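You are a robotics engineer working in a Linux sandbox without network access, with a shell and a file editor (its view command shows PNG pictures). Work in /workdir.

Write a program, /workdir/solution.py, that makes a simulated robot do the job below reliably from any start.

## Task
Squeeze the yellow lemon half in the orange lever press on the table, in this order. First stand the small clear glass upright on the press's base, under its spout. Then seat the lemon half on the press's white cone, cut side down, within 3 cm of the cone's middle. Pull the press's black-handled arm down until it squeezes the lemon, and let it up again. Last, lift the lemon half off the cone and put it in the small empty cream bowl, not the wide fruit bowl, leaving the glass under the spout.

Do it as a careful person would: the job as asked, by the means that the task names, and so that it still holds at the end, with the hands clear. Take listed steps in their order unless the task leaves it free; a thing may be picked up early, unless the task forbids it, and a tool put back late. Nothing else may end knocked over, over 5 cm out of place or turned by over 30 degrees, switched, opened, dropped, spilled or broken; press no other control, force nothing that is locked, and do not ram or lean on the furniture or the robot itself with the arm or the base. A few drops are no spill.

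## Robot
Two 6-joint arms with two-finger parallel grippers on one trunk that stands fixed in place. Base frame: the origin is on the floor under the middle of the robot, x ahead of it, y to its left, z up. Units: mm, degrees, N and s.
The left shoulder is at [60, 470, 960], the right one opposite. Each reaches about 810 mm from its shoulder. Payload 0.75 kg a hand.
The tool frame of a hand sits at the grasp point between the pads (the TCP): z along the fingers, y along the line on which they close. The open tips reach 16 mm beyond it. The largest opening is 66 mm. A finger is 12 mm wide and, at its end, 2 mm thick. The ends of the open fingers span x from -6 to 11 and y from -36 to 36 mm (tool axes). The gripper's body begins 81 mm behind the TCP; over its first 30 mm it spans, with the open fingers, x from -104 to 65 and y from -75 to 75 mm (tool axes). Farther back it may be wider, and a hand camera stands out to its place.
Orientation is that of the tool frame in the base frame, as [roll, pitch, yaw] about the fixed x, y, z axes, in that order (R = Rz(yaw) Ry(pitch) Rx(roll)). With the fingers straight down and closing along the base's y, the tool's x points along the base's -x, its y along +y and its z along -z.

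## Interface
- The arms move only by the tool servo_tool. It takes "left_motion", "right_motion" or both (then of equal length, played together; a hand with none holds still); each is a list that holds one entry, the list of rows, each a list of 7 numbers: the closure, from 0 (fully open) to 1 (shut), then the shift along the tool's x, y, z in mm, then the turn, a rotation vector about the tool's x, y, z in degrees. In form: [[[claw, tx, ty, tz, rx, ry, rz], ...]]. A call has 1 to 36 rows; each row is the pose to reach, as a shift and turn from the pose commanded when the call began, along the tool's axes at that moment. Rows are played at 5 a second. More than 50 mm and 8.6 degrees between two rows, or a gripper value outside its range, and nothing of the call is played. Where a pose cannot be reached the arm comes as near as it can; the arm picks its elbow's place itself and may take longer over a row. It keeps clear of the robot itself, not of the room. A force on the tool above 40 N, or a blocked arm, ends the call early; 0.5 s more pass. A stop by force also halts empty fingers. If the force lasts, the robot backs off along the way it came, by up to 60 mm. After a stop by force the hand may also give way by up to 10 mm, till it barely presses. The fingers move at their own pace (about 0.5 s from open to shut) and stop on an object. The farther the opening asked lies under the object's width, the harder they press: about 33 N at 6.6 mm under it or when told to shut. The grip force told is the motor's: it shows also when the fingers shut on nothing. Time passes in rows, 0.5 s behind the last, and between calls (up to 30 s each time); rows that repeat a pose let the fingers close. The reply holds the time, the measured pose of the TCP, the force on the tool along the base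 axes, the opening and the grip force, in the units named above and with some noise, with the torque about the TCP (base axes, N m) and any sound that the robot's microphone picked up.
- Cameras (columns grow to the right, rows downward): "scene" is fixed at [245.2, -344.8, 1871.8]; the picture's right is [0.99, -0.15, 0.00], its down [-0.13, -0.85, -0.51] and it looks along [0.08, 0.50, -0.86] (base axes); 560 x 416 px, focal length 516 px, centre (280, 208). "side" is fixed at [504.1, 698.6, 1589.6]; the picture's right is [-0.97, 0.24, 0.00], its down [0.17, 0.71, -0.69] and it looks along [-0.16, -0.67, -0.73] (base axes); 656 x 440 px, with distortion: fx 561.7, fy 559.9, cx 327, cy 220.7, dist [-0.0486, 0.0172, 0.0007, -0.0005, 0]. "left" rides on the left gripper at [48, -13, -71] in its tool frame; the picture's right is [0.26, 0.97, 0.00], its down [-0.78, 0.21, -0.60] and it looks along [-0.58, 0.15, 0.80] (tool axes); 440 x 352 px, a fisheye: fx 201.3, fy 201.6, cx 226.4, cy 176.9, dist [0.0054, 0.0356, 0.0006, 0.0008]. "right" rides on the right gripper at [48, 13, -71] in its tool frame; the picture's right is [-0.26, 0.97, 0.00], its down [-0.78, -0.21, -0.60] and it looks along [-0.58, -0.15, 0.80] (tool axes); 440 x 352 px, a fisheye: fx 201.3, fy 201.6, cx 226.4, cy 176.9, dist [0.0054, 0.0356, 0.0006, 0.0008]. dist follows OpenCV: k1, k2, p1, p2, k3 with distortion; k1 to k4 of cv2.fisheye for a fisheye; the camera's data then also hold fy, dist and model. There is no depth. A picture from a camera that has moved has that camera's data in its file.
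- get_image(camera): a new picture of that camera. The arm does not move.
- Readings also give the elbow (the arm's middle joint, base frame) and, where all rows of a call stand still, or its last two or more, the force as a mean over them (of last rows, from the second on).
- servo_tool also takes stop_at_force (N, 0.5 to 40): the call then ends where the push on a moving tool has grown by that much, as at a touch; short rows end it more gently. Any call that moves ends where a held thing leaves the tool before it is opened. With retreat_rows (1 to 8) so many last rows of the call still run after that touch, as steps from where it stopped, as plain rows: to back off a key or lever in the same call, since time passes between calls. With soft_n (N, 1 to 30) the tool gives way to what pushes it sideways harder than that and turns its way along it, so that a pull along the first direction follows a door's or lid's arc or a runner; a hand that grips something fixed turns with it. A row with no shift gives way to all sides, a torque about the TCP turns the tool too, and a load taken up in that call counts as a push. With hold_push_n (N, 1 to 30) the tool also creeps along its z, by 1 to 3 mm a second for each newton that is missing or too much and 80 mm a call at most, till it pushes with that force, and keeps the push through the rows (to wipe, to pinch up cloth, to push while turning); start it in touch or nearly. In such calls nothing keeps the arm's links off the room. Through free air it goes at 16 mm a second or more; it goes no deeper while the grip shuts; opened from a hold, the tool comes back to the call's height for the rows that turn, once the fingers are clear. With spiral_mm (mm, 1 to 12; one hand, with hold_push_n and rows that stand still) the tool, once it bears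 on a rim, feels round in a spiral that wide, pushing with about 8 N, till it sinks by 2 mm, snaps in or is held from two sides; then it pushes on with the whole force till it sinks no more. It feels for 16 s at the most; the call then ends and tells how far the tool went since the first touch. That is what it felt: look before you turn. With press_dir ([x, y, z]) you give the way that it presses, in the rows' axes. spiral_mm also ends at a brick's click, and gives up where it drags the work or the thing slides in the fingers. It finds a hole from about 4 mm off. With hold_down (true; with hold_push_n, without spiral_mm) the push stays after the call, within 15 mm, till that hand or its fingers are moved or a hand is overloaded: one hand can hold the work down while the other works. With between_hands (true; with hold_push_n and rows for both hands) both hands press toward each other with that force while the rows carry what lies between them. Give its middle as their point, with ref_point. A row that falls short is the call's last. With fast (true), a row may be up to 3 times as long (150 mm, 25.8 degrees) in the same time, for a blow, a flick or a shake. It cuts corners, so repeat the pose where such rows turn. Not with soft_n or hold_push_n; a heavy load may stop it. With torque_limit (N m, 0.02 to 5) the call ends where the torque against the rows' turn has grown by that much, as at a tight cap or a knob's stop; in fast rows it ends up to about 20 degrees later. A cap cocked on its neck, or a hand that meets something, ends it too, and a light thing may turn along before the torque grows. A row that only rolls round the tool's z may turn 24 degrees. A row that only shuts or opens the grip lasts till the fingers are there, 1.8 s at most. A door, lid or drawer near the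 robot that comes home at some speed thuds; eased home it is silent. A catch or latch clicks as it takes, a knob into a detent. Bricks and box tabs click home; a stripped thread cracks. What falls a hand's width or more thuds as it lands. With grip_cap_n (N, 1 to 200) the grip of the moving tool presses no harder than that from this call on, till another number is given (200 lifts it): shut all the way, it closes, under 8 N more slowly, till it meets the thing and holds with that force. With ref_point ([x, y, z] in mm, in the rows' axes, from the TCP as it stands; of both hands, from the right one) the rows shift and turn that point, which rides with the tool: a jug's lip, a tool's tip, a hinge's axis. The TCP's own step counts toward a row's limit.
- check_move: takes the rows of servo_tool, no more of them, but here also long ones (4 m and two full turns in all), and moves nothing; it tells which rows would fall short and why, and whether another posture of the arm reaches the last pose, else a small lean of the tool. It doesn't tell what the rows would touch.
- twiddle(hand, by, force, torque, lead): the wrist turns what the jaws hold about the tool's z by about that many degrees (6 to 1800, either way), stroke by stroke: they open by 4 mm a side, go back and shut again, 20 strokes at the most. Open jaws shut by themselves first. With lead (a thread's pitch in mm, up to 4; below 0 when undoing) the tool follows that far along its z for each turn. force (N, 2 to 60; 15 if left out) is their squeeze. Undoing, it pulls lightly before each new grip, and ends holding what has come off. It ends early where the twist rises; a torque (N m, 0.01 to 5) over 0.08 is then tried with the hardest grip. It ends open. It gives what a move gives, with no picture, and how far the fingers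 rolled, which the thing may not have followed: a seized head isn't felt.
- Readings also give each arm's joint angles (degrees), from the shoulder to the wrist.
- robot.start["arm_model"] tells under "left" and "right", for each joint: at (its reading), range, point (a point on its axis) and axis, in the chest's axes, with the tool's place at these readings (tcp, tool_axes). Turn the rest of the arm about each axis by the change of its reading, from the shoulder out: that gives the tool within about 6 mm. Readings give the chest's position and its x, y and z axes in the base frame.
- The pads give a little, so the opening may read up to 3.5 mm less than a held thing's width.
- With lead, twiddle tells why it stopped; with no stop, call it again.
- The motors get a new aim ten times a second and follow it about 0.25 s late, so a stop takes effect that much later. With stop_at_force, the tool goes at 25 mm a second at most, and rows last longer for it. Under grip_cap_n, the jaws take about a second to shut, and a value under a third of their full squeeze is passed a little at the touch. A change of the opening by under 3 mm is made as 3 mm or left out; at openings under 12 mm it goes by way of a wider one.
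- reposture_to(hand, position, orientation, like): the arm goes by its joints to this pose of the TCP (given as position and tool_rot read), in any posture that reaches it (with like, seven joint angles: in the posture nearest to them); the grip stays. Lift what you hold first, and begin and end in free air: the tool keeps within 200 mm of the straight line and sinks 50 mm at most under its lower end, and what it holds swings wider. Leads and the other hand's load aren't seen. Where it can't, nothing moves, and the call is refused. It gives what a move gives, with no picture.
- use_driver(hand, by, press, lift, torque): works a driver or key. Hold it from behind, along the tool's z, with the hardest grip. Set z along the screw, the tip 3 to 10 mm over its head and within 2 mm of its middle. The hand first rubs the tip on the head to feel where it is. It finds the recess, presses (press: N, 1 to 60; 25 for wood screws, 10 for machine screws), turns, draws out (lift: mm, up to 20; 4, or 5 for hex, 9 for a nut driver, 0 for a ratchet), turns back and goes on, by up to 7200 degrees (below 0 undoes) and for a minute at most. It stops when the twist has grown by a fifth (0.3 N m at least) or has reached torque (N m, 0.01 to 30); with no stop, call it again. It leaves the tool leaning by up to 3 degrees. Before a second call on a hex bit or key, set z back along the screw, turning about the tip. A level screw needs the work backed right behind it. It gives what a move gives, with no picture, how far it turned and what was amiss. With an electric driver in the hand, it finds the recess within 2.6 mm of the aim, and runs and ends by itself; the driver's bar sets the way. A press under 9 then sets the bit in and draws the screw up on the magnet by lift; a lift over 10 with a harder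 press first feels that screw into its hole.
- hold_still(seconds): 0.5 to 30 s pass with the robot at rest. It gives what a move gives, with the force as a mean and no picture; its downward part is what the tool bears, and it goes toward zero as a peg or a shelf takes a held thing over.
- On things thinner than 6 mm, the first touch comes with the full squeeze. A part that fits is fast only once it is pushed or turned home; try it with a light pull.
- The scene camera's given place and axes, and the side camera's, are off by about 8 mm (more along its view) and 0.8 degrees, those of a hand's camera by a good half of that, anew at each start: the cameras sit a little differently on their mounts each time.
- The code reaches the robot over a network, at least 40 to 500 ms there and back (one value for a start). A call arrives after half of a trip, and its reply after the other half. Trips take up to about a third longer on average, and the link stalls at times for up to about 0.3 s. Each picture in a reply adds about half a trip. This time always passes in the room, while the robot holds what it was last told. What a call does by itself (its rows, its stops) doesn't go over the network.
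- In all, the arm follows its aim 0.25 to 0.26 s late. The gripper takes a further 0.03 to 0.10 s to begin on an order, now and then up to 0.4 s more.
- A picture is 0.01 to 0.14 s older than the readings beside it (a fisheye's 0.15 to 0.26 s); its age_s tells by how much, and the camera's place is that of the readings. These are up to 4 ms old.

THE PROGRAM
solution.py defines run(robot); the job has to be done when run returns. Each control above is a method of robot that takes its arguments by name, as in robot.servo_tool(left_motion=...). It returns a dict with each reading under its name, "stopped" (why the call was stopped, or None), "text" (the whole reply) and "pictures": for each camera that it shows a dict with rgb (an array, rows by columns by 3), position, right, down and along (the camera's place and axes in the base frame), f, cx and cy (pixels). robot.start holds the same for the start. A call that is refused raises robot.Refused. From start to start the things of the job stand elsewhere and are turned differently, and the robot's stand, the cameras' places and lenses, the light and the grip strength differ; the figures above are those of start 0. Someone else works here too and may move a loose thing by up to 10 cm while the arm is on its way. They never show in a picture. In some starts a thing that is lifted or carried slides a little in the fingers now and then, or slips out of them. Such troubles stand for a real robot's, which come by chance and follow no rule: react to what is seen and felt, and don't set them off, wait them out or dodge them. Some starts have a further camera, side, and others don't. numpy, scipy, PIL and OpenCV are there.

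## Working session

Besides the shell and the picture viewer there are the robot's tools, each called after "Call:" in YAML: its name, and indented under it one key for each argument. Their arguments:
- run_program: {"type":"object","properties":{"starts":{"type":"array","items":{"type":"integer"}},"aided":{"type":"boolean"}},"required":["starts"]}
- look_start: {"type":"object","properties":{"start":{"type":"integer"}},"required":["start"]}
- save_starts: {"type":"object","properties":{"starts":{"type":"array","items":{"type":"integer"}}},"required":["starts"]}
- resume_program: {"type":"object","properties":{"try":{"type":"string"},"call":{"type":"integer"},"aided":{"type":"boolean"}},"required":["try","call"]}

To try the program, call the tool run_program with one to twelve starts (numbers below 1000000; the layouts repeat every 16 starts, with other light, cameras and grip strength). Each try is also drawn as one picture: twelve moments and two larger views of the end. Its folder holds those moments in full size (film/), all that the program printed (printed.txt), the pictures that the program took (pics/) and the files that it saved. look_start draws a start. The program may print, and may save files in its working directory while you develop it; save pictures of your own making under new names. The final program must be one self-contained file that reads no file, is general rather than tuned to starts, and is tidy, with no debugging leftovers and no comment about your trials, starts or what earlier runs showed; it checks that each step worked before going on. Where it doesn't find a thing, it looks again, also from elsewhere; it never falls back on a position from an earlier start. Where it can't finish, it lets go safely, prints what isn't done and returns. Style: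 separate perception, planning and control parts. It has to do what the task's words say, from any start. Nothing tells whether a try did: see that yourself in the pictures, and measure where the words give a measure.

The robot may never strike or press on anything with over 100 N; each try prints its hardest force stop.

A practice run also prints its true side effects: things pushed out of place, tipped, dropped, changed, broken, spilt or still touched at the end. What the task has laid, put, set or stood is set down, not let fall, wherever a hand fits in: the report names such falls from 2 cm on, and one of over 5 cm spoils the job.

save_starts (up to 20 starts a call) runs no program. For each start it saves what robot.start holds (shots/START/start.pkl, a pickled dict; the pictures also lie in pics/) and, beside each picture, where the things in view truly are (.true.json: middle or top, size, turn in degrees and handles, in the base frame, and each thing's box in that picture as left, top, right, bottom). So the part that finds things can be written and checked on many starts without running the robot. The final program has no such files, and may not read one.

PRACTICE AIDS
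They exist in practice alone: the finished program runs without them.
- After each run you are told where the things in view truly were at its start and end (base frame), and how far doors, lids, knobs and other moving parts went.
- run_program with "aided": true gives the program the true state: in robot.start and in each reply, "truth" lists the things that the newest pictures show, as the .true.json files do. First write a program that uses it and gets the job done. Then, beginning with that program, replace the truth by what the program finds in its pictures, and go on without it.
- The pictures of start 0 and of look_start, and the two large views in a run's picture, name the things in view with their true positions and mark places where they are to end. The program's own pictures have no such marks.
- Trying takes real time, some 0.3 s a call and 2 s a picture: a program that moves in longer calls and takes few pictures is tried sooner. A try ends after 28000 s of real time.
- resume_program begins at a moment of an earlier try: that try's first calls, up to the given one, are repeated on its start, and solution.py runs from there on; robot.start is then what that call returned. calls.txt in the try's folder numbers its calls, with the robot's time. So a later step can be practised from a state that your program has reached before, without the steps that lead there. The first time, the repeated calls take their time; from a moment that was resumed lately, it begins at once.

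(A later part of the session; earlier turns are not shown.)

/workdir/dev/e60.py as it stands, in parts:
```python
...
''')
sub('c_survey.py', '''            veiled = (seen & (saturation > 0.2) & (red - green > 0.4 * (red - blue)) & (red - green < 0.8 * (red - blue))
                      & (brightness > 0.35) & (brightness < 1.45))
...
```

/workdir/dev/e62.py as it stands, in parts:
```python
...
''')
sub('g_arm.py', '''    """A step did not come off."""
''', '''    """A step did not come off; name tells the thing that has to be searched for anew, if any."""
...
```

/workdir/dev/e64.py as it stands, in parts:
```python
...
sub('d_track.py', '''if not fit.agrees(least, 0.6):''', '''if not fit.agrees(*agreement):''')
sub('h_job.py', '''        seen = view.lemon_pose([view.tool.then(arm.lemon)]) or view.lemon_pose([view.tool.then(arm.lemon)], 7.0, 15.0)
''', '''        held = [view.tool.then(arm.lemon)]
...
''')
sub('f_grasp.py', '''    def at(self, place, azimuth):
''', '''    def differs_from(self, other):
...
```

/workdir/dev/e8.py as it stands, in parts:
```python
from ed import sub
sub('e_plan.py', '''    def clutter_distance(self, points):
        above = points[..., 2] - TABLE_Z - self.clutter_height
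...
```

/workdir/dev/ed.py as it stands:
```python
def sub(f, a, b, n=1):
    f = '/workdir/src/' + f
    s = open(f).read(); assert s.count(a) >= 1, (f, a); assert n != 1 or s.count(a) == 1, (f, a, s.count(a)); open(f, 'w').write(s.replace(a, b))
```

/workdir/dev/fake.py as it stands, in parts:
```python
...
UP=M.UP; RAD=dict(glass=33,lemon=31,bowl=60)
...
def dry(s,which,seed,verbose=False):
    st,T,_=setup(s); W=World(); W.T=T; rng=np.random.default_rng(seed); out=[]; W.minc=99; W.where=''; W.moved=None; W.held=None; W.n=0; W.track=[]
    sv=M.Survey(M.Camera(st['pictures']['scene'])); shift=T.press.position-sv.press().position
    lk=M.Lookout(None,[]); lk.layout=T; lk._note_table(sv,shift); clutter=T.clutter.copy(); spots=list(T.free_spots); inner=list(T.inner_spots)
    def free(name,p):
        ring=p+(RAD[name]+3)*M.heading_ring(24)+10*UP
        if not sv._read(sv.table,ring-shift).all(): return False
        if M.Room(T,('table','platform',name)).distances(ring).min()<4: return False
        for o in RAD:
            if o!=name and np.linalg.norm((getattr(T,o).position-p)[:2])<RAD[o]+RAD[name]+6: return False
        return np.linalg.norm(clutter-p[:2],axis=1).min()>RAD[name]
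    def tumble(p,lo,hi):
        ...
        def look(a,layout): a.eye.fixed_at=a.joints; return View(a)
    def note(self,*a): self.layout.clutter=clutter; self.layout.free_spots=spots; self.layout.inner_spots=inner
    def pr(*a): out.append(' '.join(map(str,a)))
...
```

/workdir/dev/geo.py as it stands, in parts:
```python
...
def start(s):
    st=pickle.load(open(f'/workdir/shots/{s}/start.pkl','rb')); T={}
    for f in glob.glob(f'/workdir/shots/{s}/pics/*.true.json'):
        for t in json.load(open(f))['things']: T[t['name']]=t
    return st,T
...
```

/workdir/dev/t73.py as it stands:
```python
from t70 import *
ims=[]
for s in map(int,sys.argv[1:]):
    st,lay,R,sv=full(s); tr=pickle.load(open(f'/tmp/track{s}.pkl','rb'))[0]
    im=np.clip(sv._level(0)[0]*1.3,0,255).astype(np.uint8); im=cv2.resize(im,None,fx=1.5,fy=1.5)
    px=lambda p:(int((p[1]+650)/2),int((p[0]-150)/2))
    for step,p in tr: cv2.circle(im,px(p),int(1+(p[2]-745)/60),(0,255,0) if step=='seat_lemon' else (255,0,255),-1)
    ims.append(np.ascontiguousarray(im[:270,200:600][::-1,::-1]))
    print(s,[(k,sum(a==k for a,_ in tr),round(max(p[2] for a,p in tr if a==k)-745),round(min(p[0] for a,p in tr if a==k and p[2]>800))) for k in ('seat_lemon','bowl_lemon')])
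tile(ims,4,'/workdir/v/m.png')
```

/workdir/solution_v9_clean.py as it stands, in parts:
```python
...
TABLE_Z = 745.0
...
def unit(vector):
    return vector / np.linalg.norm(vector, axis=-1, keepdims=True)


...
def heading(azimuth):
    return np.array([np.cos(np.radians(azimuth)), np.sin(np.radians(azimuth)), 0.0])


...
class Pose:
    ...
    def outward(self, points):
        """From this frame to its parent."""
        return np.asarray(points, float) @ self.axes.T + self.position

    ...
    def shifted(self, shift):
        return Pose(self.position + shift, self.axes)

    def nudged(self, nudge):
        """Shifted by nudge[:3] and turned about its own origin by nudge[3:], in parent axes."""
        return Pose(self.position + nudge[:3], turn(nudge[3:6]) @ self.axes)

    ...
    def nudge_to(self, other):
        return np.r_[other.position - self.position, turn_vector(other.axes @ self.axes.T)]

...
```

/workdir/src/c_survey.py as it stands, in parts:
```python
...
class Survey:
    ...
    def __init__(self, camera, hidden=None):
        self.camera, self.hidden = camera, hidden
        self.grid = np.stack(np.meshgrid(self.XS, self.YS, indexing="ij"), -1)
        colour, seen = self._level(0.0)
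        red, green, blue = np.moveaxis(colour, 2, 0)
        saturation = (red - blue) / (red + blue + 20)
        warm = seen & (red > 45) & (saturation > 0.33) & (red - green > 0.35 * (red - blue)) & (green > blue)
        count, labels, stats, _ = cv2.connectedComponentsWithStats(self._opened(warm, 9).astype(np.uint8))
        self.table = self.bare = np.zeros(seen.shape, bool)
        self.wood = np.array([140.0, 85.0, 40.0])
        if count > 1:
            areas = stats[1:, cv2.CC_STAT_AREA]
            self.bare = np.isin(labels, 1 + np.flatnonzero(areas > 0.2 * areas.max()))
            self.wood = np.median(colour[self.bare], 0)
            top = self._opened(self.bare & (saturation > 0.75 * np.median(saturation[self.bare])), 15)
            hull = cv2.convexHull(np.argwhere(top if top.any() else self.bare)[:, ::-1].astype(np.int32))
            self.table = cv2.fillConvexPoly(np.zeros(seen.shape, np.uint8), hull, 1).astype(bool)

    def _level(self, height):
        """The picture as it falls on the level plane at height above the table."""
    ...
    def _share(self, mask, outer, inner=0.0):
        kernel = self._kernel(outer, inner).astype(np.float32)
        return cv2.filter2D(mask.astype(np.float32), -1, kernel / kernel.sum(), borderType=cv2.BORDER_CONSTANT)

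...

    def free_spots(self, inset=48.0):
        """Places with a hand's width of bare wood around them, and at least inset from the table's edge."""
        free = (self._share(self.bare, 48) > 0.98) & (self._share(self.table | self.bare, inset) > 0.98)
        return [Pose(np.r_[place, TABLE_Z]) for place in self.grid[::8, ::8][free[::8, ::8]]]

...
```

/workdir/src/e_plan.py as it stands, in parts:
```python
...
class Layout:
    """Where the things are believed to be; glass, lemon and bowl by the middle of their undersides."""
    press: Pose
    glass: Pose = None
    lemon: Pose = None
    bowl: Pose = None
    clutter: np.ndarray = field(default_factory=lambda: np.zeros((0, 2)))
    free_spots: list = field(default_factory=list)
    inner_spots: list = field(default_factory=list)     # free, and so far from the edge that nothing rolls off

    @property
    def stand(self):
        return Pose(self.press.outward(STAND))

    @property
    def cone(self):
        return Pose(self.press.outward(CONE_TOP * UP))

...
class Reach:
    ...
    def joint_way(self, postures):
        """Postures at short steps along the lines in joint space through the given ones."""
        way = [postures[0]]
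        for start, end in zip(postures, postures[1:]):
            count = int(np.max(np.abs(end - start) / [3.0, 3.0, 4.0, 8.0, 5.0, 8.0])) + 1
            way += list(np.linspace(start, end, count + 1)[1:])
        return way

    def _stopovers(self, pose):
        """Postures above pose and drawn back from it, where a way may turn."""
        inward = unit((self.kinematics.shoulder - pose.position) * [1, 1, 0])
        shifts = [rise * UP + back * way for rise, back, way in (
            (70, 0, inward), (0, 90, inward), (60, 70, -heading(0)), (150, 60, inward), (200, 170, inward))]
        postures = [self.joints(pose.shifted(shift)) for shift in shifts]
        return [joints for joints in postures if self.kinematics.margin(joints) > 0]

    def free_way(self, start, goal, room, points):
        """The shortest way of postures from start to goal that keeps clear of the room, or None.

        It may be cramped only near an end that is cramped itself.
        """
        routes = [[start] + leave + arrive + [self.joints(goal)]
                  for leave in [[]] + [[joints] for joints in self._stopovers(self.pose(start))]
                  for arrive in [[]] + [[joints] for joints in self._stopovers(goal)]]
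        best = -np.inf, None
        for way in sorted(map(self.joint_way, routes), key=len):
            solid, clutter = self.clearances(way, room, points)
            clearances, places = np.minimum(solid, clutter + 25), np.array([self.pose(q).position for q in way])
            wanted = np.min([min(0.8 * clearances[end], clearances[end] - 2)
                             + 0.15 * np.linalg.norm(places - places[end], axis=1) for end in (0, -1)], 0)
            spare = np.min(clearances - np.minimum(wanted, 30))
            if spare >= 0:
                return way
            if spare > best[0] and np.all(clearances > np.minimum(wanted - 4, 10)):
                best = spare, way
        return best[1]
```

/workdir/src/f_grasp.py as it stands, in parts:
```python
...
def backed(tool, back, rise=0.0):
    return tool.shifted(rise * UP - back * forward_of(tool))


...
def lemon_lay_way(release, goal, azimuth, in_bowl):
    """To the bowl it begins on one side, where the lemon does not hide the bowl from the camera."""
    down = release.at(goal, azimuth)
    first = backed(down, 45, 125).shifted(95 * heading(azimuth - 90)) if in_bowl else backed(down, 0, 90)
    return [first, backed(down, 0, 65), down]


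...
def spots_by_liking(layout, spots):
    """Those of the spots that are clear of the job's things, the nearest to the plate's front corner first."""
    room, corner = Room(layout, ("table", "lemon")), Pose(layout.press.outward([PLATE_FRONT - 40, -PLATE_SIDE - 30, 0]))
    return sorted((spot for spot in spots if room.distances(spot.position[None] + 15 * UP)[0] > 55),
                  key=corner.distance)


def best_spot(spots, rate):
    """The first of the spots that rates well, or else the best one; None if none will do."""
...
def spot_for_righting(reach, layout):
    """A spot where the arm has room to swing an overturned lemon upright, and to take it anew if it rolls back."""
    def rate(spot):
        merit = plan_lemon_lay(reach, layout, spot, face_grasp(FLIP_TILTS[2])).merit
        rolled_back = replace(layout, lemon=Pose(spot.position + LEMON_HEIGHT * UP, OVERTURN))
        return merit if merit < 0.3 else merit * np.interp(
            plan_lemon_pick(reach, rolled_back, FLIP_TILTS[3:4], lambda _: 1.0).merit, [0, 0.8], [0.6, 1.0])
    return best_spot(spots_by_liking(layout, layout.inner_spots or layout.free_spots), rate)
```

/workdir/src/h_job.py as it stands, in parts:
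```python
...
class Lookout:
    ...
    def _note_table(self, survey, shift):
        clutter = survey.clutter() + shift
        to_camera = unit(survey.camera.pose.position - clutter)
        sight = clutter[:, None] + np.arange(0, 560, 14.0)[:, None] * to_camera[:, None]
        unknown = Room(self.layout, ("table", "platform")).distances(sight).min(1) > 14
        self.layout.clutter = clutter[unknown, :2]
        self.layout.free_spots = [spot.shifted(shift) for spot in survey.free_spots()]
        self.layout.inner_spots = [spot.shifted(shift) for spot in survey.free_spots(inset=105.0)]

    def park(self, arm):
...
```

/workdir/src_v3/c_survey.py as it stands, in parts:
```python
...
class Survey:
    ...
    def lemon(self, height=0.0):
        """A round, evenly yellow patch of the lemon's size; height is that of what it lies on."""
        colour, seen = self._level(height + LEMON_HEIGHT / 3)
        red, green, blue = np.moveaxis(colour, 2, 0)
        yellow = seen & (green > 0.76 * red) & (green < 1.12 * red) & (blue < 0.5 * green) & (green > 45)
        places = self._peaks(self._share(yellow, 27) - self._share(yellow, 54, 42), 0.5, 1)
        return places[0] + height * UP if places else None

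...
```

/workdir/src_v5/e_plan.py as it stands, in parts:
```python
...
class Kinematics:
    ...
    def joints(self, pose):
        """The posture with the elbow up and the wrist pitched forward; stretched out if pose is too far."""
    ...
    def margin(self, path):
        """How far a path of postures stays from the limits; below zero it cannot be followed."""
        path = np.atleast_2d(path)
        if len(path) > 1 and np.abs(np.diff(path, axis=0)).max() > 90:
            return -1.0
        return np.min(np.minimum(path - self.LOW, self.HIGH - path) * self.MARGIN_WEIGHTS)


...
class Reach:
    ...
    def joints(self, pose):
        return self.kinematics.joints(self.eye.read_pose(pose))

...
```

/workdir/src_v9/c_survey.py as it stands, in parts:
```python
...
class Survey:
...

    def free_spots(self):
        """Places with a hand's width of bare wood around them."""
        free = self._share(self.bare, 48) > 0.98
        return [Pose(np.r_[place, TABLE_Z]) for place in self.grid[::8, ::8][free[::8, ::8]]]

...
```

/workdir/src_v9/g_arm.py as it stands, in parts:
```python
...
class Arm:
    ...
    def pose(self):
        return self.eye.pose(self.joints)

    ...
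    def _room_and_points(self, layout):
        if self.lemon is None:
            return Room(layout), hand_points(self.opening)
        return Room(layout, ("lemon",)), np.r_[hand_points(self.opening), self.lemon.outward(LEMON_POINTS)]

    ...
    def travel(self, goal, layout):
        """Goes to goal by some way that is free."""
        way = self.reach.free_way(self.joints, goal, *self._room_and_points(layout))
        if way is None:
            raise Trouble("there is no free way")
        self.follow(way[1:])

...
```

```bash
cd /workdir; cat src/b_perc.py src/d_track.py
```

```text
# ======================================================================================
# Perception: cameras, outlines and fitting
# ======================================================================================

ORANGE, WHITE, YELLOW, GREY, DARK = range(5)


class Camera:
    """A picture together with the lens and the pose that it was taken with."""

    def __init__(self, picture):
        self.rgb = np.asarray(picture["rgb"]).astype(np.float32)
        left, _, right = np.linalg.svd(np.array([picture[k] for k in ("right", "down", "along")], float).T)
        self.pose = Pose(np.array(picture["position"], float), left @ right)
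        self.focal = np.array([picture["f"], picture.get("fy", picture["f"])], float)
        self.centre = np.array([picture["cx"], picture["cy"]], float)
        self.fisheye = picture.get("model") == "fisheye"
        self.dist = np.r_[np.asarray(picture.get("dist", []), float), np.zeros(5)]
        red, green, blue = np.moveaxis(self.rgb, 2, 0)
        shadow_gain = np.clip(200 / (cv2.blur(self.rgb.max(2), (5, 5)) + 20), 1.0, 2.2)
        self.channels = np.stack([red - green, 0.5 * blue, 0.7 * shadow_gain * (2 * green - red - blue),
                                  300 * (1 - (red - blue) / (red + blue + 20)), -self.rgb.max(2)])
        self.lit = cv2.blur(self.rgb.max(2), (3, 3)) > 24

    def at(self, pose):
        moved = copy.copy(self)
        moved.pose = pose
        return moved

    def project(self, points):
        x, y, z = np.moveaxis(self.pose.inward(points), -1, 0)
        k = self.dist
        if self.fisheye:
            radius = np.hypot(x, y) + 1e-9
            angle = np.minimum(np.arctan2(radius, z), 1.6)
            scale = angle * np.polyval([k[3], k[2], k[1], k[0], 1.0], angle ** 2) / radius
            x, y = x * scale, y * scale
        else:
            x, y = np.clip(x / np.maximum(z, 1.0), -1.5, 1.5), np.clip(y / np.maximum(z, 1.0), -1.5, 1.5)
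            square = x * x + y * y
            scale = np.polyval([k[4], k[1], k[0], 1.0], square)
            x, y = (x * scale + 2 * k[2] * x * y + k[3] * (square + 2 * x * x),
                    y * scale + 2 * k[3] * x * y + k[2] * (square + 2 * y * y))
        return np.stack([x, y], -1) * self.focal + self.centre

    def frames(self, pixels, margin=4):
        """Which pixels lie in the picture, and in the image circle of a fisheye."""
        height, width = self.lit.shape
        inside = np.all((pixels > margin) & (pixels < [width - 1 - margin, height - 1 - margin]), -1)
        if self.fisheye:
            inside &= np.linalg.norm((pixels - self.centre) / self.focal, axis=-1) < 1.08
        return inside

    def look_up(self, image, pixels):
        rows = np.clip(np.rint(pixels[..., 1]).astype(int), 0, image.shape[0] - 1)
        columns = np.clip(np.rint(pixels[..., 0]).astype(int), 0, image.shape[1] - 1)
        return image[rows, columns]


@dataclass
class Outline:
    """Samples of a thing's visible edges; each sample's channel is higher inside than outside."""
    points: np.ndarray
    tangents: np.ndarray
    outwards: np.ndarray
    channels: np.ndarray
    shown: np.ndarray

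    @staticmethod
    def join(parts):
        return Outline(*(np.concatenate([getattr(part, name) for part in parts])
                         for name in ("points", "tangents", "outwards", "channels", "shown")))

    def placed(self, pose):
        return Outline(pose.outward(self.points), self.tangents @ pose.axes.T,
                       self.outwards @ pose.axes.T, self.channels, self.shown.copy())


def straight_edge(start, end, count, outward, channel, shown=True):
    along = unit(np.subtract(end, start, dtype=float))
    return Outline(np.linspace(start, end, count), np.tile(along, (count, 1)),
                   np.tile(np.asarray(outward, float), (count, 1)), np.full(count, channel), np.full(count, shown))


def round_edge(radius, height, count, channel):
    radial = heading_ring(count)
    return Outline(radius * radial + height * UP, np.cross(UP, radial), radial,
                   np.full(count, channel), np.full(count, True))


def heading_ring(count):
    angles = np.arange(count) * 2 * np.pi / count
    return np.c_[np.cos(angles), np.sin(angles), np.zeros(count)]


def cone_flanks(low, high, eye, count, channel):
    """The two silhouette lines of an upright cone between the circles (radius, height)."""
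    radius = low[0] + (high[0] - low[0]) * (eye[2] - low[1]) / (high[1] - low[1])
    ratio = radius / (np.hypot(eye[0], eye[1]) + 1e-6)
    spread = np.degrees(np.arccos(np.clip(ratio, -1, 1)))
    sides = [heading(azimuth_of(eye) + sign * spread) for sign in (-1, 1)]
    return [straight_edge(low[0] * side + low[1] * UP, high[0] * side + high[1] * UP, count, side, channel,
                          abs(ratio) < 0.9) for side in sides]


def facing(outline, eye):
    """Positive where an edge's outward side is turned to the eye."""
    return np.sum(outline.outwards * unit(eye - outline.points), 1)


def press_outline(eye):
    """The press in its own frame, seen from eye."""
    top, side = PLATE_EDGE, PLATE_SIDE
    plate = Outline.join([
        straight_edge([PLATE_FRONT, 8 - side, top], [PLATE_FRONT, side - 8, top], 16, [-1, 0, 0], ORANGE),
        straight_edge([PLATE_FRONT + 8, -side, top], [PLATE_BACK - 8, -side, top], 22, [0, -1, 0], ORANGE),
        straight_edge([PLATE_FRONT + 8, side, top], [PLATE_BACK - 8, side, top], 22, [0, 1, 0], ORANGE)])
    plate.shown = np.sum(plate.outwards * (eye - plate.points), 1) < 0.35 * (eye[2] - top)

    body = Outline.join(cone_flanks((BODY_LOW_RADIUS, 30.0), (BODY_HIGH_RADIUS, 120.0), eye, 10, ORANGE))
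    behind = body.points + (body.points - eye) * ((body.points[:, 2] - top) / np.maximum(
        eye[2] - body.points[:, 2], 1.0))[:, None]
    body.shown &= (np.abs(behind[:, 1]) > side) | (behind[:, 0] > PLATE_BACK)

    distance = np.hypot(eye[0], eye[1])
    band = round_edge(BAND_RADIUS, BAND_TOP, 40, ORANGE)
    band.shown = ((band.outwards @ eye > 0.5 * distance) & (np.abs(band.points[:, 1]) > 14)
                  & (eye[2] - BAND_TOP < 1.2 * (distance - 66)))
    band.outwards[:] = UP

    post = []
    for sign in (-1, 1):
        x = POST_BACK if sign * eye[1] > POST_SIDE else POST_FRONT
        outward = [1 if x == POST_BACK else -1 if -sign * eye[1] > POST_SIDE else 0, sign, 0]
        post.append(straight_edge([x, sign * POST_SIDE, 180], [x, sign * POST_SIDE, POST_TOP - 7], 8, outward, ORANGE))

    rest = Outline.join([plate, body, band] + post)
    rest.shown &= ~behind_press(rest.points, eye)
    return Outline.join([rest, disc_outline(eye, 48)])


def disc_outline(eye, count=96):
    """The white disc under the cone, in the press's frame: its far top edge and its near bottom edge."""
    disc = round_edge(DISC_RADIUS, DISC_TOP, count, WHITE)
    disc.points[facing(disc, eye) > 0, 2] = DISC_BOTTOM
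    distance = np.hypot(eye[0], eye[1]) + 1e-6
    slope = (eye[2] - DISC_TOP) / distance
    disc.shown = (slope > 0.2) & ((disc.outwards @ eye > -0.3 * distance) | (slope > 0.7))
    return disc


def behind_press(points, eye):
    """Which points (in the press's frame) its round body hides from eye."""
    ray = points[:, None] + np.linspace(0.01, 0.9, 40)[None, :, None] * (eye - points)[:, None]
    radius = np.interp(ray[..., 2], [14, 15, 125, 151, FUNNEL_TOP, FUNNEL_TOP + 1, CONE_TOP],
                       [0, 54, 54, 61, 71, 22, 0])
    return np.any(np.hypot(ray[..., 0], ray[..., 1]) < radius, 1)


def glass_outline(eye):
    """The flanks, the far rim and the pale inner floor, which shows better than the foot."""
    floor, rim = round_edge(GLASS_FLOOR_RADIUS, GLASS_FLOOR, 32, GREY), round_edge(GLASS_RIM, GLASS_HEIGHT, 28, GREY)
    rim.shown = facing(rim, eye) < 0.05
    flanks = cone_flanks((GLASS_FOOT - 1, 12.0), (GLASS_RIM - 1, GLASS_HEIGHT), eye, 14, GREY)
    return Outline.join(flanks + [floor, rim])


def lemon_outline(eye, squash=0.0, count=60):
    """Half an ellipsoid standing on its cut face; a grip narrows it by squash along its y."""
    size, eye = np.array([LEMON_RADIUS, LEMON_RADIUS - squash / 2, LEMON_HEIGHT - RIND_EDGE]), eye - RIND_EDGE * UP
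    distance = np.linalg.norm(eye / size)
    toward = eye / size / distance
    across = unit(np.cross(toward, UP) + 1e-9)
    angles = np.arange(count)[:, None] * 2 * np.pi / count
    radial = across * np.cos(angles) + np.cross(across, toward) * np.sin(angles)
    normals = toward / distance + np.sqrt(max(1 - distance ** -2, 0.0)) * radial
    dome = Outline(normals * size, np.cross(toward, radial), normals, np.full(count, YELLOW), normals[:, 2] > 0.05)
    cut = round_edge(1.0, 0.0, count, YELLOW)
    cut.points *= size
    flesh = round_edge(FLESH_RADIUS, -0.6, count // 2, WHITE)
    flesh.outwards *= -1
    flesh.shown[:] = unit(eye)[2] < -0.45
    if unit(eye)[2] < -0.25:        # the cut face shows, with its ring of pith
        cut.channels[:] = WHITE
    else:
        cut.shown = facing(cut, eye) > 0.08
        cut.outwards = np.tile(-UP, (count, 1)) if eye[2] < 30 else cut.outwards - UP
    return Outline.join([dome, cut, flesh]).placed(Pose(RIND_EDGE * UP))


def bowl_outline(eye):
    rim = round_edge(BOWL_RADIUS, BOWL_HEIGHT, 48, WHITE)
    rim.shown = facing(rim, eye) < 0.35
    return rim


def finger_outline(opening):
    """The edges of both fingertips in the tool's frame."""
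    edges = []
    for sign in (-1, 1):
        mirror, gap = np.array([1.0, sign, 1.0]), np.array([0.0, opening / 2, 0.0])
        for start, end, count, outward in (([5.0, 0, 16], [-2.0, 0, 16], 5, [0, 0, 1]),
                                           ([-4.0, 0, 13.6], [-6.2, 0, -8], 10, [-1, -1, 0]),
                                           ([7.5, 2.3, 12.9], [11.5, 19.5, -15], 12, [1, 1, 1])):
            edges.append(straight_edge((start + gap) * mirror, (end + gap) * mirror, count, outward * mirror, DARK))
    return Outline.join(edges)


def behind_fingers(points, eye, opening):
    """Which points (in the tool's frame) the fingers hide from eye."""
    length = np.linalg.norm(points - eye, axis=1)[:, None]
    steps = np.minimum(np.arange(20.0, 125.0, 3.0), length)
    x, y, z = np.moveaxis(eye + steps[..., None] * unit(points - eye)[:, None], -1, 0)
    back, out = TIP_REACH + 1.5 - z, np.abs(y) - opening / 2
    return np.any((back > 0) & (out > -1.5) & (out < np.minimum(3 + 0.62 * back, 40))
                  & (x > -6 - 0.15 * back) & (x < 9 + 0.2 * back), 1)


def behind_lemon(points, eye):
    """Which points (in the lemon's frame) it hides from eye, with a little to spare."""
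    rays = unit(points - eye)
    along = (rays @ -eye)[:, None] + np.linspace(-36, 36, 19)
    spots = eye + np.minimum(along, np.linalg.norm(points - eye, axis=1)[:, None])[..., None] * rays[:, None]
    size = np.array([LEMON_RADIUS, LEMON_RADIUS, LEMON_HEIGHT]) + 3
    return np.any((spots[..., 2] > -1) & (np.linalg.norm(spots / size, axis=-1) < 1), 1)


@dataclass
class Fit:
    values: np.ndarray          # the fitted unknowns
    covariance: np.ndarray
    shown: np.ndarray           # per sample: should be visible
    matched: np.ndarray         # per sample: lies on an edge of the picture
    score: float

    @property
    def share(self):
        return self.matched.sum() / max(self.shown.sum(), 1)

    def agrees(self, least, share):
        return self.matched.sum() >= least and self.share >= share


class EdgeFitter:
    """Finds the unknowns that lay a model's outline on the edges of a picture.

    scene(values) gives the camera and the outline; the unknowns are expected near zero, within spread.
    hidden(camera, outline) marks samples that other things cover.
    """

    def __init__(self, scene, spread, hidden=None):
        self.scene, self.prior, self.hidden = scene, np.asarray(spread, float), hidden

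    def _linearise(self, values):
        camera, outline = self.scene(values)
        pixels = camera.project(outline.points)
        along = camera.project(outline.points + outline.tangents) - pixels
        normals = unit(np.c_[-along[:, 1], along[:, 0]] + 1e-9)
        normals *= np.sign(np.sum(normals * (camera.project(outline.points + outline.outwards) - pixels), 1))[:, None]
        shown = outline.shown & camera.frames(pixels)
        if self.hidden is not None:
            shown &= ~self.hidden(camera, outline)
        slopes = []
        for step in 0.05 * np.eye(len(values)):
            moved_camera, moved_outline = self.scene(values + step)
            slopes.append((moved_camera.project(moved_outline.points) - pixels) / 0.05)
        return camera, outline.channels, pixels, normals, shown, np.stack(slopes, -1)

    def _guesses(self, count, tries):
        """The most promising, distinct starting values out of many drawn from the prior."""
        camera, channels, pixels, normals, shown, slopes = self._linearise(np.zeros(len(self.prior)))
        if shown.sum() < 6:
            return []
        channels, pixels, normals, slopes = channels[shown], pixels[shown], normals[shown], slopes[shown]
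        down, right = np.gradient(gaussian_filter(camera.channels, (0, 2.2, 2.2)), axis=(1, 2))
        draws = np.random.default_rng(0).normal(size=(tries, len(self.prior)))
        draws *= np.sqrt(np.linspace(0, 1.5, tries))[:, None]
        moves = np.einsum("nij,kj->kni", slopes, draws * self.prior)
        rows = np.clip(np.rint(pixels[:, 1] + moves[..., 1]).astype(int), 0, down.shape[1] - 1)
        columns = np.clip(np.rint(pixels[:, 0] + moves[..., 0]).astype(int), 0, down.shape[2] - 1)
        drop = -(right[channels, rows, columns] * normals[:, 0] + down[channels, rows, columns] * normals[:, 1])
        drop[(channels == GREY) & ~camera.lit[rows, columns]] = 0
        merit = np.clip(drop, -2, 6).sum(1) - np.sum(draws ** 2, 1)
        guesses = []
        while len(guesses) < count and np.isfinite(merit.max()):
            best = merit.argmax()
            guesses.append(draws[best] * self.prior)
            merit[np.abs(np.sum((moves - moves[best]) * normals, 2)).mean(1) < 2.5] = -np.inf
        return guesses

    @staticmethod
    def _edges(camera, channels, pixels, normals, reach, exact):
        """How far along its normal each sample finds an edge, and whether it finds one.

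        A sample's own channel tells its edge from others; all colours together place it more exactly.
        """
        offsets = np.arange(-reach - 2, reach + 2.1, 0.5)
        line = pixels[:, None] + offsets[None, :, None] * normals[:, None]
        sideways = np.c_[-normals[:, 1], normals[:, 0]][:, None]

        def fall(images, layers):
            layers = np.broadcast_to(layers, line.shape[:2])
            profile = np.mean([map_coordinates(images, [layers, spot[..., 1], spot[..., 0]], order=1, mode="nearest")
                               for spot in (line - 1.3 * sideways, line, line + 1.3 * sideways)], 0)
            return -2 * gaussian_filter1d(profile, 1.6, axis=1, order=1)
        if exact:
            drop = np.linalg.norm([fall(np.moveaxis(camera.rgb, 2, 0), k) for k in range(3)], axis=0)
        else:
            drop = fall(camera.channels, channels[:, None])
        peaks = (drop[:, 4:-4] >= drop[:, 3:-5]) & (drop[:, 4:-4] >= drop[:, 5:-3])
        nearness = np.exp(-0.5 * (offsets[4:-4] / reach) ** 2)
        best = np.argmax(peaks * np.sqrt(np.maximum(drop[:, 4:-4], 0)) * nearness, 1) + 4
        before, peak, after = (drop[np.arange(len(best)), best + k] for k in (-1, 0, 1))
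        offset = offsets[best] + 0.5 * np.clip(0.5 * (before - after) / (before - 2 * peak + after - 1e-6), -1, 1)
        found = (peak > (8 if exact else 4)) & (peak >= before) & (peak >= after)
        inner = camera.look_up(camera.lit, pixels + (offset - 2)[:, None] * normals)
        return offset, found & (inner | (channels == DARK))

    def refine(self, values, exact=False):
        for reach in (2.5, 2.0, 1.5) if exact else (7.0, 4.5, 3.0, 2.0, 2.0):
            camera, channels, pixels, normals, shown, slopes = self._linearise(values)
            offset, found = self._edges(camera, channels, pixels, normals, reach, exact)
            design = np.einsum("ni,nij->nj", normals, slopes)
            noise = np.where(channels == GREY, 2.0, 1.0)
            step = np.zeros(len(values))
            for _ in range(5):
                miss = (offset - design @ step) / noise
                weight = (shown & found) / (1 + (miss / (0.3 * reach)) ** 2) / noise ** 2
                information = design.T @ (weight[:, None] * design) + np.diag(self.prior ** -2)
                step = np.linalg.solve(information, design.T @ (weight * offset) - values / self.prior ** 2)
            values = values + step
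        matched = shown & found & (np.abs(offset - design @ step) < 0.5 + 0.6 * noise)
        score = matched.sum() - 0.5 * (shown & ~matched).sum() - 0.5 * np.sum((values / self.prior) ** 2)
        return Fit(values, np.linalg.inv(information), shown, matched, score)

    def solve(self, guesses=3, tries=2500):
        starts = [np.zeros(len(self.prior))] + self._guesses(guesses, tries)
        return max((self.refine(values) for values in starts), key=lambda fit: fit.score)


def outline_at(shape, pose, camera):
    """The outline of a shape that stands at pose, as the camera sees it."""
    return shape(pose.inward(camera.pose.position)).placed(pose)


# ======================================================================================
# Perception: what a hand's camera tells
# ======================================================================================

class HandEye:
    """How a hand's camera sits on it, and where the hand truly is at given readings.

    Each joint reads a little wrong, which explains most of the difference.  A nudge of the whole hand takes up
    the rest, and drifts as the arm moves.  A Kalman filter learns both from the views of the press.
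    """

    SPREAD = np.array([14.0, 14.0, 3.0, 0.4, 0.4, 0.4, 1.4, 0.5, 0.5, 2.0, 2.0, 2.0])
    DRIFT_AT_REST, DRIFT_ON_A_WAY = np.repeat([0.9, 0.2], 3), np.repeat([2.5, 0.45], 3)

    def __init__(self, kinematics, read, picture):
        self.kinematics = kinematics
        self.given_mount = read.inverse().then(Camera(picture).pose)
        self.mount_shifts = []
        self.forget()

    def forget(self):
        self.nudge, self.offsets = np.zeros(6), np.zeros(6)
        self.covariance, self.fixed_at = np.diag(self.SPREAD ** 2), None

    @property
    def mount(self):
        return self.given_mount.shifted(np.median(self.mount_shifts or [np.zeros(3)], 0))

    def pose(self, joints):
        return self.kinematics.pose(joints + self.offsets).nudged(self.nudge)

    def joints(self, pose):
        return self.kinematics.joints(pose.nudged(-self.nudge)) - self.offsets

    def _expected(self, joints):
        """How the true pose depends on the nudge and the offsets, and their covariance after the last way."""
        pose, covariance = self.pose(joints), self.covariance.copy()
        slopes = np.c_[np.eye(6), np.transpose([pose.nudge_to(self.pose(joints + step)) for step in np.eye(6)])]
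        way = 0.0 if self.fixed_at is None else min(self.pose(self.fixed_at).steps_to(pose, 150, 30), 1.0)
        covariance[:6, :6] += np.diag(self.DRIFT_AT_REST ** 2 + way * self.DRIFT_ON_A_WAY ** 2)
        return slopes, covariance

    def doubt(self, joints):
        """The covariance of the hand's true pose."""
        slopes, covariance = self._expected(joints)
        return slopes @ covariance @ slopes.T

    def learn(self, joints, seen, seen_doubt):
        """Takes in the true pose that a view has shown."""
        (slopes, covariance), doubt = self._expected(joints), self.doubt(joints)
        gain = covariance @ slopes.T @ np.linalg.inv(doubt)
        self.offsets = self.offsets + gain[6:] @ self.pose(joints).nudge_to(seen)
        self.nudge = self.kinematics.pose(joints + self.offsets).nudge_to(seen)
        self.covariance, self.fixed_at = covariance - gain @ (doubt - seen_doubt) @ gain.T, joints


class HandView:
    """One picture of a hand's camera.  Making it updates what is known of the hand's mount and errors.

    lemon is where the lemon is expected in the tool's frame, or None; it may hide other things.
    """

    SHAPES = {"glass": glass_outline, "lemon": lemon_outline, "bowl": bowl_outline}
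    SHARES = {"glass": (0.44, 0.55), "lemon": (0.55, 0.78), "bowl": (0.55, 0.7)}    # of an outline: enough, and sure

    def __init__(self, eye, picture, opening, press, lemon):
        self.eye, self.opening, self.press, self.lemon = eye, opening, press, lemon
        self.picture = Camera(picture)
        self.read = self.picture.pose.then(eye.given_mount.inverse())
        self.joints = eye.kinematics.joints(self.read)
        if opening > FULL_OPENING - 2 and (lemon is None or np.linalg.norm(lemon.position) > 70):
            self._fit_fingers()
        self.sees_press = self._fit_press()

    @property
    def tool(self):
        return self.eye.pose(self.joints)

    @property
    def camera(self):
        return self.picture.at(self.tool.then(self.eye.mount))

    def _hider(self, press=False, lemon=False):
        """Tells which samples the fingers hide and, if asked, the press and the lemon."""
        mount = self.eye.mount

        def hidden(camera, outline):
            points = mount.outward(camera.pose.inward(outline.points))
            covered = behind_fingers(points, mount.position, self.opening)
            if lemon and self.lemon is not None:
                covered |= behind_lemon(self.lemon.inward(points), self.lemon.inward(mount.position))
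            if press:
                covered |= behind_press(self.press.inward(outline.points), self.press.inward(camera.pose.position))
            return covered
        return hidden

    def _fit_fingers(self):
        fingers = finger_outline(self.opening)
        fit = EdgeFitter(lambda shift: (self.picture.at(self.eye.given_mount.shifted(shift)), fingers),
                         [5, 3, 5]).solve(tries=600)
        if fit.agrees(38, 0.7):
            self.eye.mount_shifts.append(fit.values)

    def _fit_press(self):
        tool, mount, root = self.tool, self.eye.mount, np.linalg.cholesky(self.eye.doubt(self.joints))

        def scene(values):
            camera = self.picture.at(tool.nudged(root @ values).then(mount))
            return camera, outline_at(press_outline, self.press, camera)
        fitter = EdgeFitter(scene, np.ones(6), self._hider(lemon=True))
        fit = fitter.solve(guesses=4, tries=4000)
        if not fit.agrees(40 if self.eye.fixed_at is None else 16, 0.55):
            return False
        fit = fitter.refine(fit.values, exact=True)
        self.eye.learn(self.joints, tool.nudged(root @ fit.values), root @ fit.covariance @ root.T)
        return True

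    def locate(self, name, place, spread, strict=False):
        """Where an upright thing near place stands, as this hand has to reach for it; None if it is not there."""
        camera, shape = self.camera, self.SHAPES[name]
        height_spread = 1.5 if self.sees_press else np.sqrt(self.eye.doubt(self.joints)[2, 2])
        fitter = EdgeFitter(lambda shift: (camera, outline_at(shape, place.shifted(shift), camera)),
                            [spread, spread, height_spread], self._hider(press=True, lemon=name != "lemon"))
        fit = fitter.solve()
        if not fit.agrees(30 if strict else 14, self.SHARES[name][strict]):
            return None
        if name != "glass":
            fit = fitter.refine(fit.values, exact=True)
        self.eye.nudge[2] -= fit.values[2]
        return place.shifted(fit.values * [1, 1, 0])

    def search(self, name, place):
        """Like locate, but also farther away, for a thing that has been moved, and for a lemon on its dome."""
        def around(spot, spread):
            if name != "lemon":
                return self.locate(name, spot, spread)
            return (self.locate(name, spot, spread, strict=True) or self._lemon_on_dome(spot, spread)
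                    or self.locate(name, spot, spread))
        found = around(place, 10.0)
        if found is None:
            for candidate in Survey(self.camera, self._hider(lemon=name != "lemon")).candidates(name):
                if found is None and candidate.distance(place) < 150:
                    found = around(candidate, 12.0)
        return found

    def _lemon_on_dome(self, place, spread):
        """The lemon with its cut face up, if much of it shows and it rests on what is at place."""
        expected = Pose(place.position + LEMON_HEIGHT * UP, OVERTURN)
        seen = self.lemon_pose([expected], spread, 12.0, agreement=(45, 0.6))
        return seen if seen is not None and abs(seen.position[2] - expected.position[2]) < 10 else None

    def lemon_pose(self, guesses, shift=3.0, lean=6.0, agreement=(20, 0.6)):
        """The place and lean of the lemon, starting from the guess that fits best; None if none does."""
        camera, spin = self.camera, turn((azimuth_of(self.tool.axes[:, 1]) - 90) * UP)
        shape = functools.partial(lemon_outline, squash=LEMON_SQUASH * (self.opening < 2 * LEMON_RADIUS))

        def moved(guess, values):
            middle = Pose(guess.outward(LEMON_MIDDLE), turn_onto(guess.axes[:, 2]) @ spin)
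            return middle.then(Pose(values[:3], turn([*values[3:], 0]))).then(Pose(-LEMON_MIDDLE))

        def attempt(guess):
            fitter = EdgeFitter(lambda values: (camera, outline_at(shape, moved(guess, values), camera)),
                                [shift] * 3 + [lean] * 2, self._hider(press=True))
            return fitter.solve(guesses=2, tries=1000), fitter, guess
        fit, fitter, guess = max(map(attempt, guesses), key=lambda result: result[0].score)
        if not fit.agrees(*agreement):
            return None
        pose = moved(guess, fitter.refine(fit.values, exact=True).values)
        return Pose(pose.position, turn_onto(pose.axes[:, 2]))

    def lemon_on_press(self):
        """The lemon on the cone, or leaning or overturned in the funnel on whichever side; None if it is on neither."""
        def around(radius, height, lean):
            return [Pose(self.press.position + radius * outward + height * UP, turn(lean * np.cross(UP, outward)))
                    for outward in heading_ring(12)]
        return (self.lemon_pose([Pose(self.press.outward(CONE_TOP * UP))], lean=3.0)
                or self.lemon_pose(around(32, 171, 38) + around(14, 182, 38), 6.0, 9.0)
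                or self.lemon_pose(around(54, 200, 180), 8.0, 20.0, agreement=(35, 0.6)))

    def cone_top(self):
        """The top of the cone by its white disc alone, which is the most exact from close by; None if it is hidden."""
        camera = self.camera
        fit = EdgeFitter(lambda shift: (camera, outline_at(disc_outline, self.press.shifted(shift), camera)),
                         [1.5] * 3, self._hider(lemon=True)).refine(np.zeros(3), exact=True)
        return self.press.outward(CONE_TOP * UP) + fit.values if fit.agrees(25, 0.55) else None
```

```bash
cd /workdir/dev; cat t70.py t13.py; cat > e70.py <<'EOF'
from ed import sub
sub('c_survey.py','''        self.wood = np.array([140.0, 85.0, 40.0])
''','''        self.wood, self.corners = np.array([140.0, 85.0, 40.0]), np.zeros((0, 2))
''')
sub('c_survey.py','''            self.table = cv2.fillConvexPoly(np.zeros(seen.shape, np.uint8), hull, 1).astype(bool)
''','''            self.table = cv2.fillConvexPoly(np.zeros(seen.shape, np.uint8), hull, 1).astype(bool)
            self.corners = self.grid[hull[:, 0, 1], hull[:, 0, 0]]
''')
sub('c_survey.py','''    def free_spots(self, inset=48.0):
        """Places with a hand's width of bare wood around them, and at least inset from the table's edge."""
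        free = (self._share(self.bare, 48) > 0.98) & (self._share(self.table | self.bare, inset) > 0.98)
''','''    def free_spots(self):
        """Places with a hand's width of bare wood around them."""
        free = self._share(self.bare, 48) > 0.98
''')
sub('e_plan.py','''    inner_spots: list = field(default_factory=list)     # free, and so far from the edge that nothing rolls off
''','''    corners: np.ndarray = None      # of the table's top
''')
sub('e_plan.py','''    @staticmethod
    def on_press(lemon):''','''    def from_edge(self, position):
        return cv2.pointPolygonTest(self.corners.astype(np.float32), position[:2].tolist(), True)

    def fall_risk(self, position):
        """How badly a fall from there may end: the worse the higher it is, near the table's edge or over the glass."""
        near_glass = np.interp(np.linalg.norm((position - self.glass.position)[:2]), [60, 120], [3.0, 0.0])
        near_edge = np.interp(self.from_edge(position), [-30, 30, 130], [8.0, 3.0, 0.0])
        return (position[2] - TABLE_Z + 40) * (1 + near_edge + near_glass)

    @staticmethod
    def on_press(lemon):''')
sub('e_plan.py','''    def free_way(self, start, goal, room, points):
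        """The shortest way of postures from start to goal that keeps clear of the room, or None.

        It may be cramped only near an end that is cramped itself.
        """
        routes = [[start] + leave + arrive + [self.joints(goal)]
                  for leave in [[]] + [[joints] for joints in self._stopovers(self.pose(start))]
                  for arrive in [[]] + [[joints] for joints in self._stopovers(goal)]]
        best = -np.inf, None
        for way in sorted(map(self.joint_way, routes), key=len):
''','''    def _midways(self, start, goal):
        """Postures between two poses and beside the line that joins them, no higher than the higher of them."""
        nudge = start.nudge_to(goal)
        aside = unit(np.cross(nudge[:3], UP) + 1e-9)
        postures = [self.joints(start.nudged(share * nudge).shifted(side * aside + (level - share) * nudge[2] * UP))
                    for share in (0.3, 0.5, 0.7) for side in (-120, -60, 0, 60, 120) for level in (0.0, 0.5, 1.0)]
        return [joints for joints in postures if self.kinematics.margin(joints) > 0]

    def free_way(self, start, goal, room, points, load=None):
        """A way of postures from start to goal that keeps clear of the room, or None.

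        It is the shortest one or, with a load at that point of the tool, the one where a slip would do least harm.
        It may be cramped only near an end that is cramped itself.
        """
        def cost(way):
            return len(way) if load is None else sum(room.layout.fall_risk(self.pose(q).outward(load)) for q in way)
        turns = [leave + arrive for leave in [[]] + [[joints] for joints in self._stopovers(self.pose(start))]
                 for arrive in [[]] + [[joints] for joints in self._stopovers(goal)]]
        if load is not None:
            turns += [[joints] for joints in self._midways(self.pose(start), goal)]
        best = -np.inf, None
        for way in sorted((self.joint_way([start, *turn_at, self.joints(goal)]) for turn_at in turns), key=cost):
''')
sub('g_arm.py','''        way = self.reach.free_way(self.joints, goal, *self._room_and_points(layout))
''','''        load = self.lemon and self.lemon.position
        way = self.reach.free_way(self.joints, goal, *self._room_and_points(layout), load)
''')
sub('h_job.py','''        self.layout.inner_spots = [spot.shifted(shift) for spot in survey.free_spots(inset=105.0)]
''','''        self.layout.corners = survey.corners + shift[:2]
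''')
sub('f_grasp.py','''    return best_spot(spots_by_liking(layout, layout.inner_spots or layout.free_spots), rate)''',
'''    inner = [spot for spot in layout.free_spots if layout.from_edge(spot.position) > 100]
    return best_spot(spots_by_liking(layout, inner or layout.free_spots), rate)''')
sub('f_grasp.py','''backed(down, 45, 125).shifted(95 * heading(azimuth - 90))''','''backed(down, -30, 115).shifted(70 * heading(azimuth - 90))''')
EOF
python3 e70.py
sed -i 's/inner=list(T.inner_spots)/corners=T.corners/; s/self.layout.inner_spots=inner/self.layout.corners=corners/' fake.py
grep -n inner_spots *.py ../src/*.py; cd ..; ./mk.sh
```

```text
from t13 import *
import cv2
def full(s):
    st,lay,R=setup(s); sv=M.Survey(M.Camera(st['pictures']['scene']))
    lo=M.Lookout(None,[]); lo.layout=lay; p=sv.press(); lo._note_table(sv,lay.press.position-p.position); lay.glass=lay.stand
    return st,lay,R,sv
if __name__=='__main__':
  ims=[]
  for s in map(int,sys.argv[1:]):
    st,lay,R,sv=full(s); lay.lemon=None; t=time.time()
    im=np.clip(sv._level(0)[0]*1.3,0,255).astype(np.uint8); im=cv2.resize(im,None,fx=1.5,fy=1.5)
    px=lambda p:(int((p[1]+650)/2),int((p[0]-150)/2))
    for c in lay.clutter: cv2.circle(im,px(c),1,(0,0,255),-1)
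    spots=M.spots_by_liking(lay); room=M.Room(lay,('lemon','table'),True); pts=M.hand_points(66); g=M.face_grasp(60); rel=M.lowest_release(g,-40,False)[0]; o=[]
    for i,sp in enumerate(spots):
        if i%2: continue
        best=-1
        for h in R:
            if np.linalg.norm((sp.position-R[h].kinematics.shoulder)[:2])>700: continue
            for az in range(-180,180,15):
                d=rel.at(sp,az); m=R[h].merit([M.backed(d,0,65),d],room,pts)
                best=max(best,m)
        o.append(best); cv2.circle(im,px(sp.position),5,(0,255,0) if best>0.7 else (255,255,0) if best>0.4 else (255,0,0) if best>0 else (0,0,0),-1)
    o=np.array(o); print(s,len(spots),'good',(o>0.7).sum(),'first',np.flatnonzero(o>0.7)[:3]*2,round(time.time()-t),flush=True)
    ims.append(np.ascontiguousarray(im[::-1,::-1]))
  tile(ims,2,'/workdir/v/m.png')
from geo import start, tile, Rot, press_truth
import numpy as np, pickle, sys, time
from load import M
np.set_printoptions(precision=0,suppress=True,linewidth=200)
def rd(r,h): return M.Pose(np.array(r[h+'_position'],float),Rot.from_euler('xyz',r[h+'_tool_rot'],degrees=True).as_matrix())
def setup(s):
    st,T=start(s); c,a=press_truth(T); f=lambda n:M.Pose(np.r_[T[n]['centre'][:2],745.])
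    lay=M.Layout(M.Pose(np.r_[c,745.],M.turn([0,0,np.degrees(a)])),f('juice glass'),f('lemon half'),f('dessert bowl'))
    R={h:M.Reach(M.HandEye(M.Kinematics(st['arm_model'][h],np.array(st['chest position'])),rd(st,h),st['pictures'][h])) for h in ('left','right')}
    return st,lay,R
if __name__=='__main__':
  for s in map(int,sys.argv[1:]):
    st,lay,R=setup(s); t=time.time(); o=f'{s}'
    for h in R:
        p=M.plan_glass_pick(R[h],lay,lay.stand)
        if p.merit>0: c=M.plan_glass_carry(R[h],lay,lay.stand,p.grasp,p.way[-1]); o+=f' {h[0]} {p.merit:.2f} t{p.grasp.tilt:.0f} s{np.sign(p.grasp.tool.position[1]):.0f} az{p.azimuth:.0f}>{c.azimuth:.0f} z{c.way[0].position[2]:.0f}'
        if p.merit>.4: break
    o+=f' [{time.time()-t:.1f}s]'; lay.glass=lay.stand; r=R['left']
    p=M.plan_lemon_pick(r,lay,M.Job.SEAT_TILTS,lambda g:M.plan_lemon_seat(r,lay,g).merit)
    if p.merit>0: c=M.plan_lemon_seat(r,lay,p.grasp); o+=f' | lemon {p.merit:.2f} t{p.grasp.tilt:.0f} az{p.azimuth:.0f}>{c.azimuth:.0f} ({c.merit:.2f})'
    lay.lemon=lay.cone; p=M.plan_lever(r,lay); o+=f' | lever {p.merit:.2f} [{time.time()-t:.1f}s]'
    p=M.plan_lemon_pick(r,lay,M.Job.ANY_TILTS,lambda g:M.plan_lemon_lay(r,lay,lay.bowl,g).merit)
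    if p.merit>0: c=M.plan_lemon_lay(r,lay,lay.bowl,p.grasp); o+=f' | off {p.merit:.2f} t{p.grasp.tilt:.0f} az{p.azimuth:.0f} bowl {c.merit:.2f} t{c.grasp.tilt:.0f} drop {M.lowest_release(p.grasp,c.grasp.tilt,True)[1]}'
    print(o,f'[{time.time()-t:.1f}s]',flush=True)
e70.py:16:sub('e_plan.py','''    inner_spots: list = field(default_factory=list)     # free, and so far from the edge that nothing rolls off
e70.py:68:sub('h_job.py','''        self.layout.inner_spots = [spot.shifted(shift) for spot in survey.free_spots(inset=105.0)]
e70.py:71:sub('f_grasp.py','''    return best_spot(spots_by_liking(layout, layout.inner_spots or layout.free_spots), rate)''',
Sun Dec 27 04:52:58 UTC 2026
```

```bash
cd /workdir/dev; export OMP_NUM_THREADS=1; (python3 fake.py none "[1]" 0 1 2 3 4 5 6 7 > /tmp/f1.txt 2>&1 &  python3 fake.py none "[1]" 8 9 10 11 12 13 14 15 > /tmp/f2.txt 2>&1; wait); cat /tmp/f1.txt /tmp/f2.txt | cut -c1-200; python3 t73.py $(seq 0 15)
```

```text
ok   0 none 100 None n38 c7  ['carry-l', 'shift'] 15s
ok   1 none 101 None n30 c8  ['carry-l'] 9s
ok   2 none 102 None n30 c8  ['carry-l'] 11s
ok   3 none 103 None n30 c8  ['carry-l'] 10s
ok   4 none 104 None n30 c7  ['carry-l'] 9s
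ok   5 none 105 None n30 c7  ['carry-l'] 9s
ok   6 none 106 None n33 c8  ['carry-r'] 7s
ok   7 none 107 None n38 c8  ['carry-l', 'shift'] 17s
ok   8 none 108 None n30 c8  ['carry-l'] 11s
ok   9 none 109 None n30 c7  ['carry-l'] 10s
ok   10 none 110 None n30 c7  ['carry-l'] 14s
ok   11 none 111 None n39 c8  ['carry-l-stop', 'carry-l'] 24s
ok   12 none 112 None n30 c8  ['carry-l'] 16s
ok   13 none 113 None n30 c8  ['carry-l'] 10s
ok   14 none 114 None n30 c8  ['carry-l'] 12s
ok   15 none 115 None n30 c7  ['carry-l'] 13s
0 [('seat_lemon', 61, 228, 332), ('bowl_lemon', 34, 218, 333)]
1 [('seat_lemon', 42, 228, 317), ('bowl_lemon', 33, 218, 376)]
2 [('seat_lemon', 43, 288, 312), ('bowl_lemon', 35, 218, 404)]
3 [('seat_lemon', 48, 228, 296), ('bowl_lemon', 35, 218, 365)]
4 [('seat_lemon', 34, 228, 334), ('bowl_lemon', 34, 218, 310)]
5 [('seat_lemon', 30, 228, 314), ('bowl_lemon', 44, 221, 365)]
6 [('seat_lemon', 30, 228, 318), ('bowl_lemon', 34, 218, 365)]
7 [('seat_lemon', 111, 242, 273), ('bowl_lemon', 33, 218, 332)]
8 [('seat_lemon', 44, 228, 335), ('bowl_lemon', 35, 218, 364)]
9 [('seat_lemon', 41, 228, 299), ('bowl_lemon', 36, 220, 313)]
10 [('seat_lemon', 49, 230, 314), ('bowl_lemon', 38, 218, 404)]
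11 [('seat_lemon', 28, 228, 373), ('bowl_lemon', 45, 221, 379)]
12 [('seat_lemon', 35, 241, 386), ('bowl_lemon', 36, 219, 302)]
13 [('seat_lemon', 40, 228, 288), ('bowl_lemon', 35, 218, 360)]
14 [('seat_lemon', 46, 288, 310), ('bowl_lemon', 32, 218, 387)]
15 [('seat_lemon', 41, 228, 283), ('bowl_lemon', 33, 218, 346)]
```

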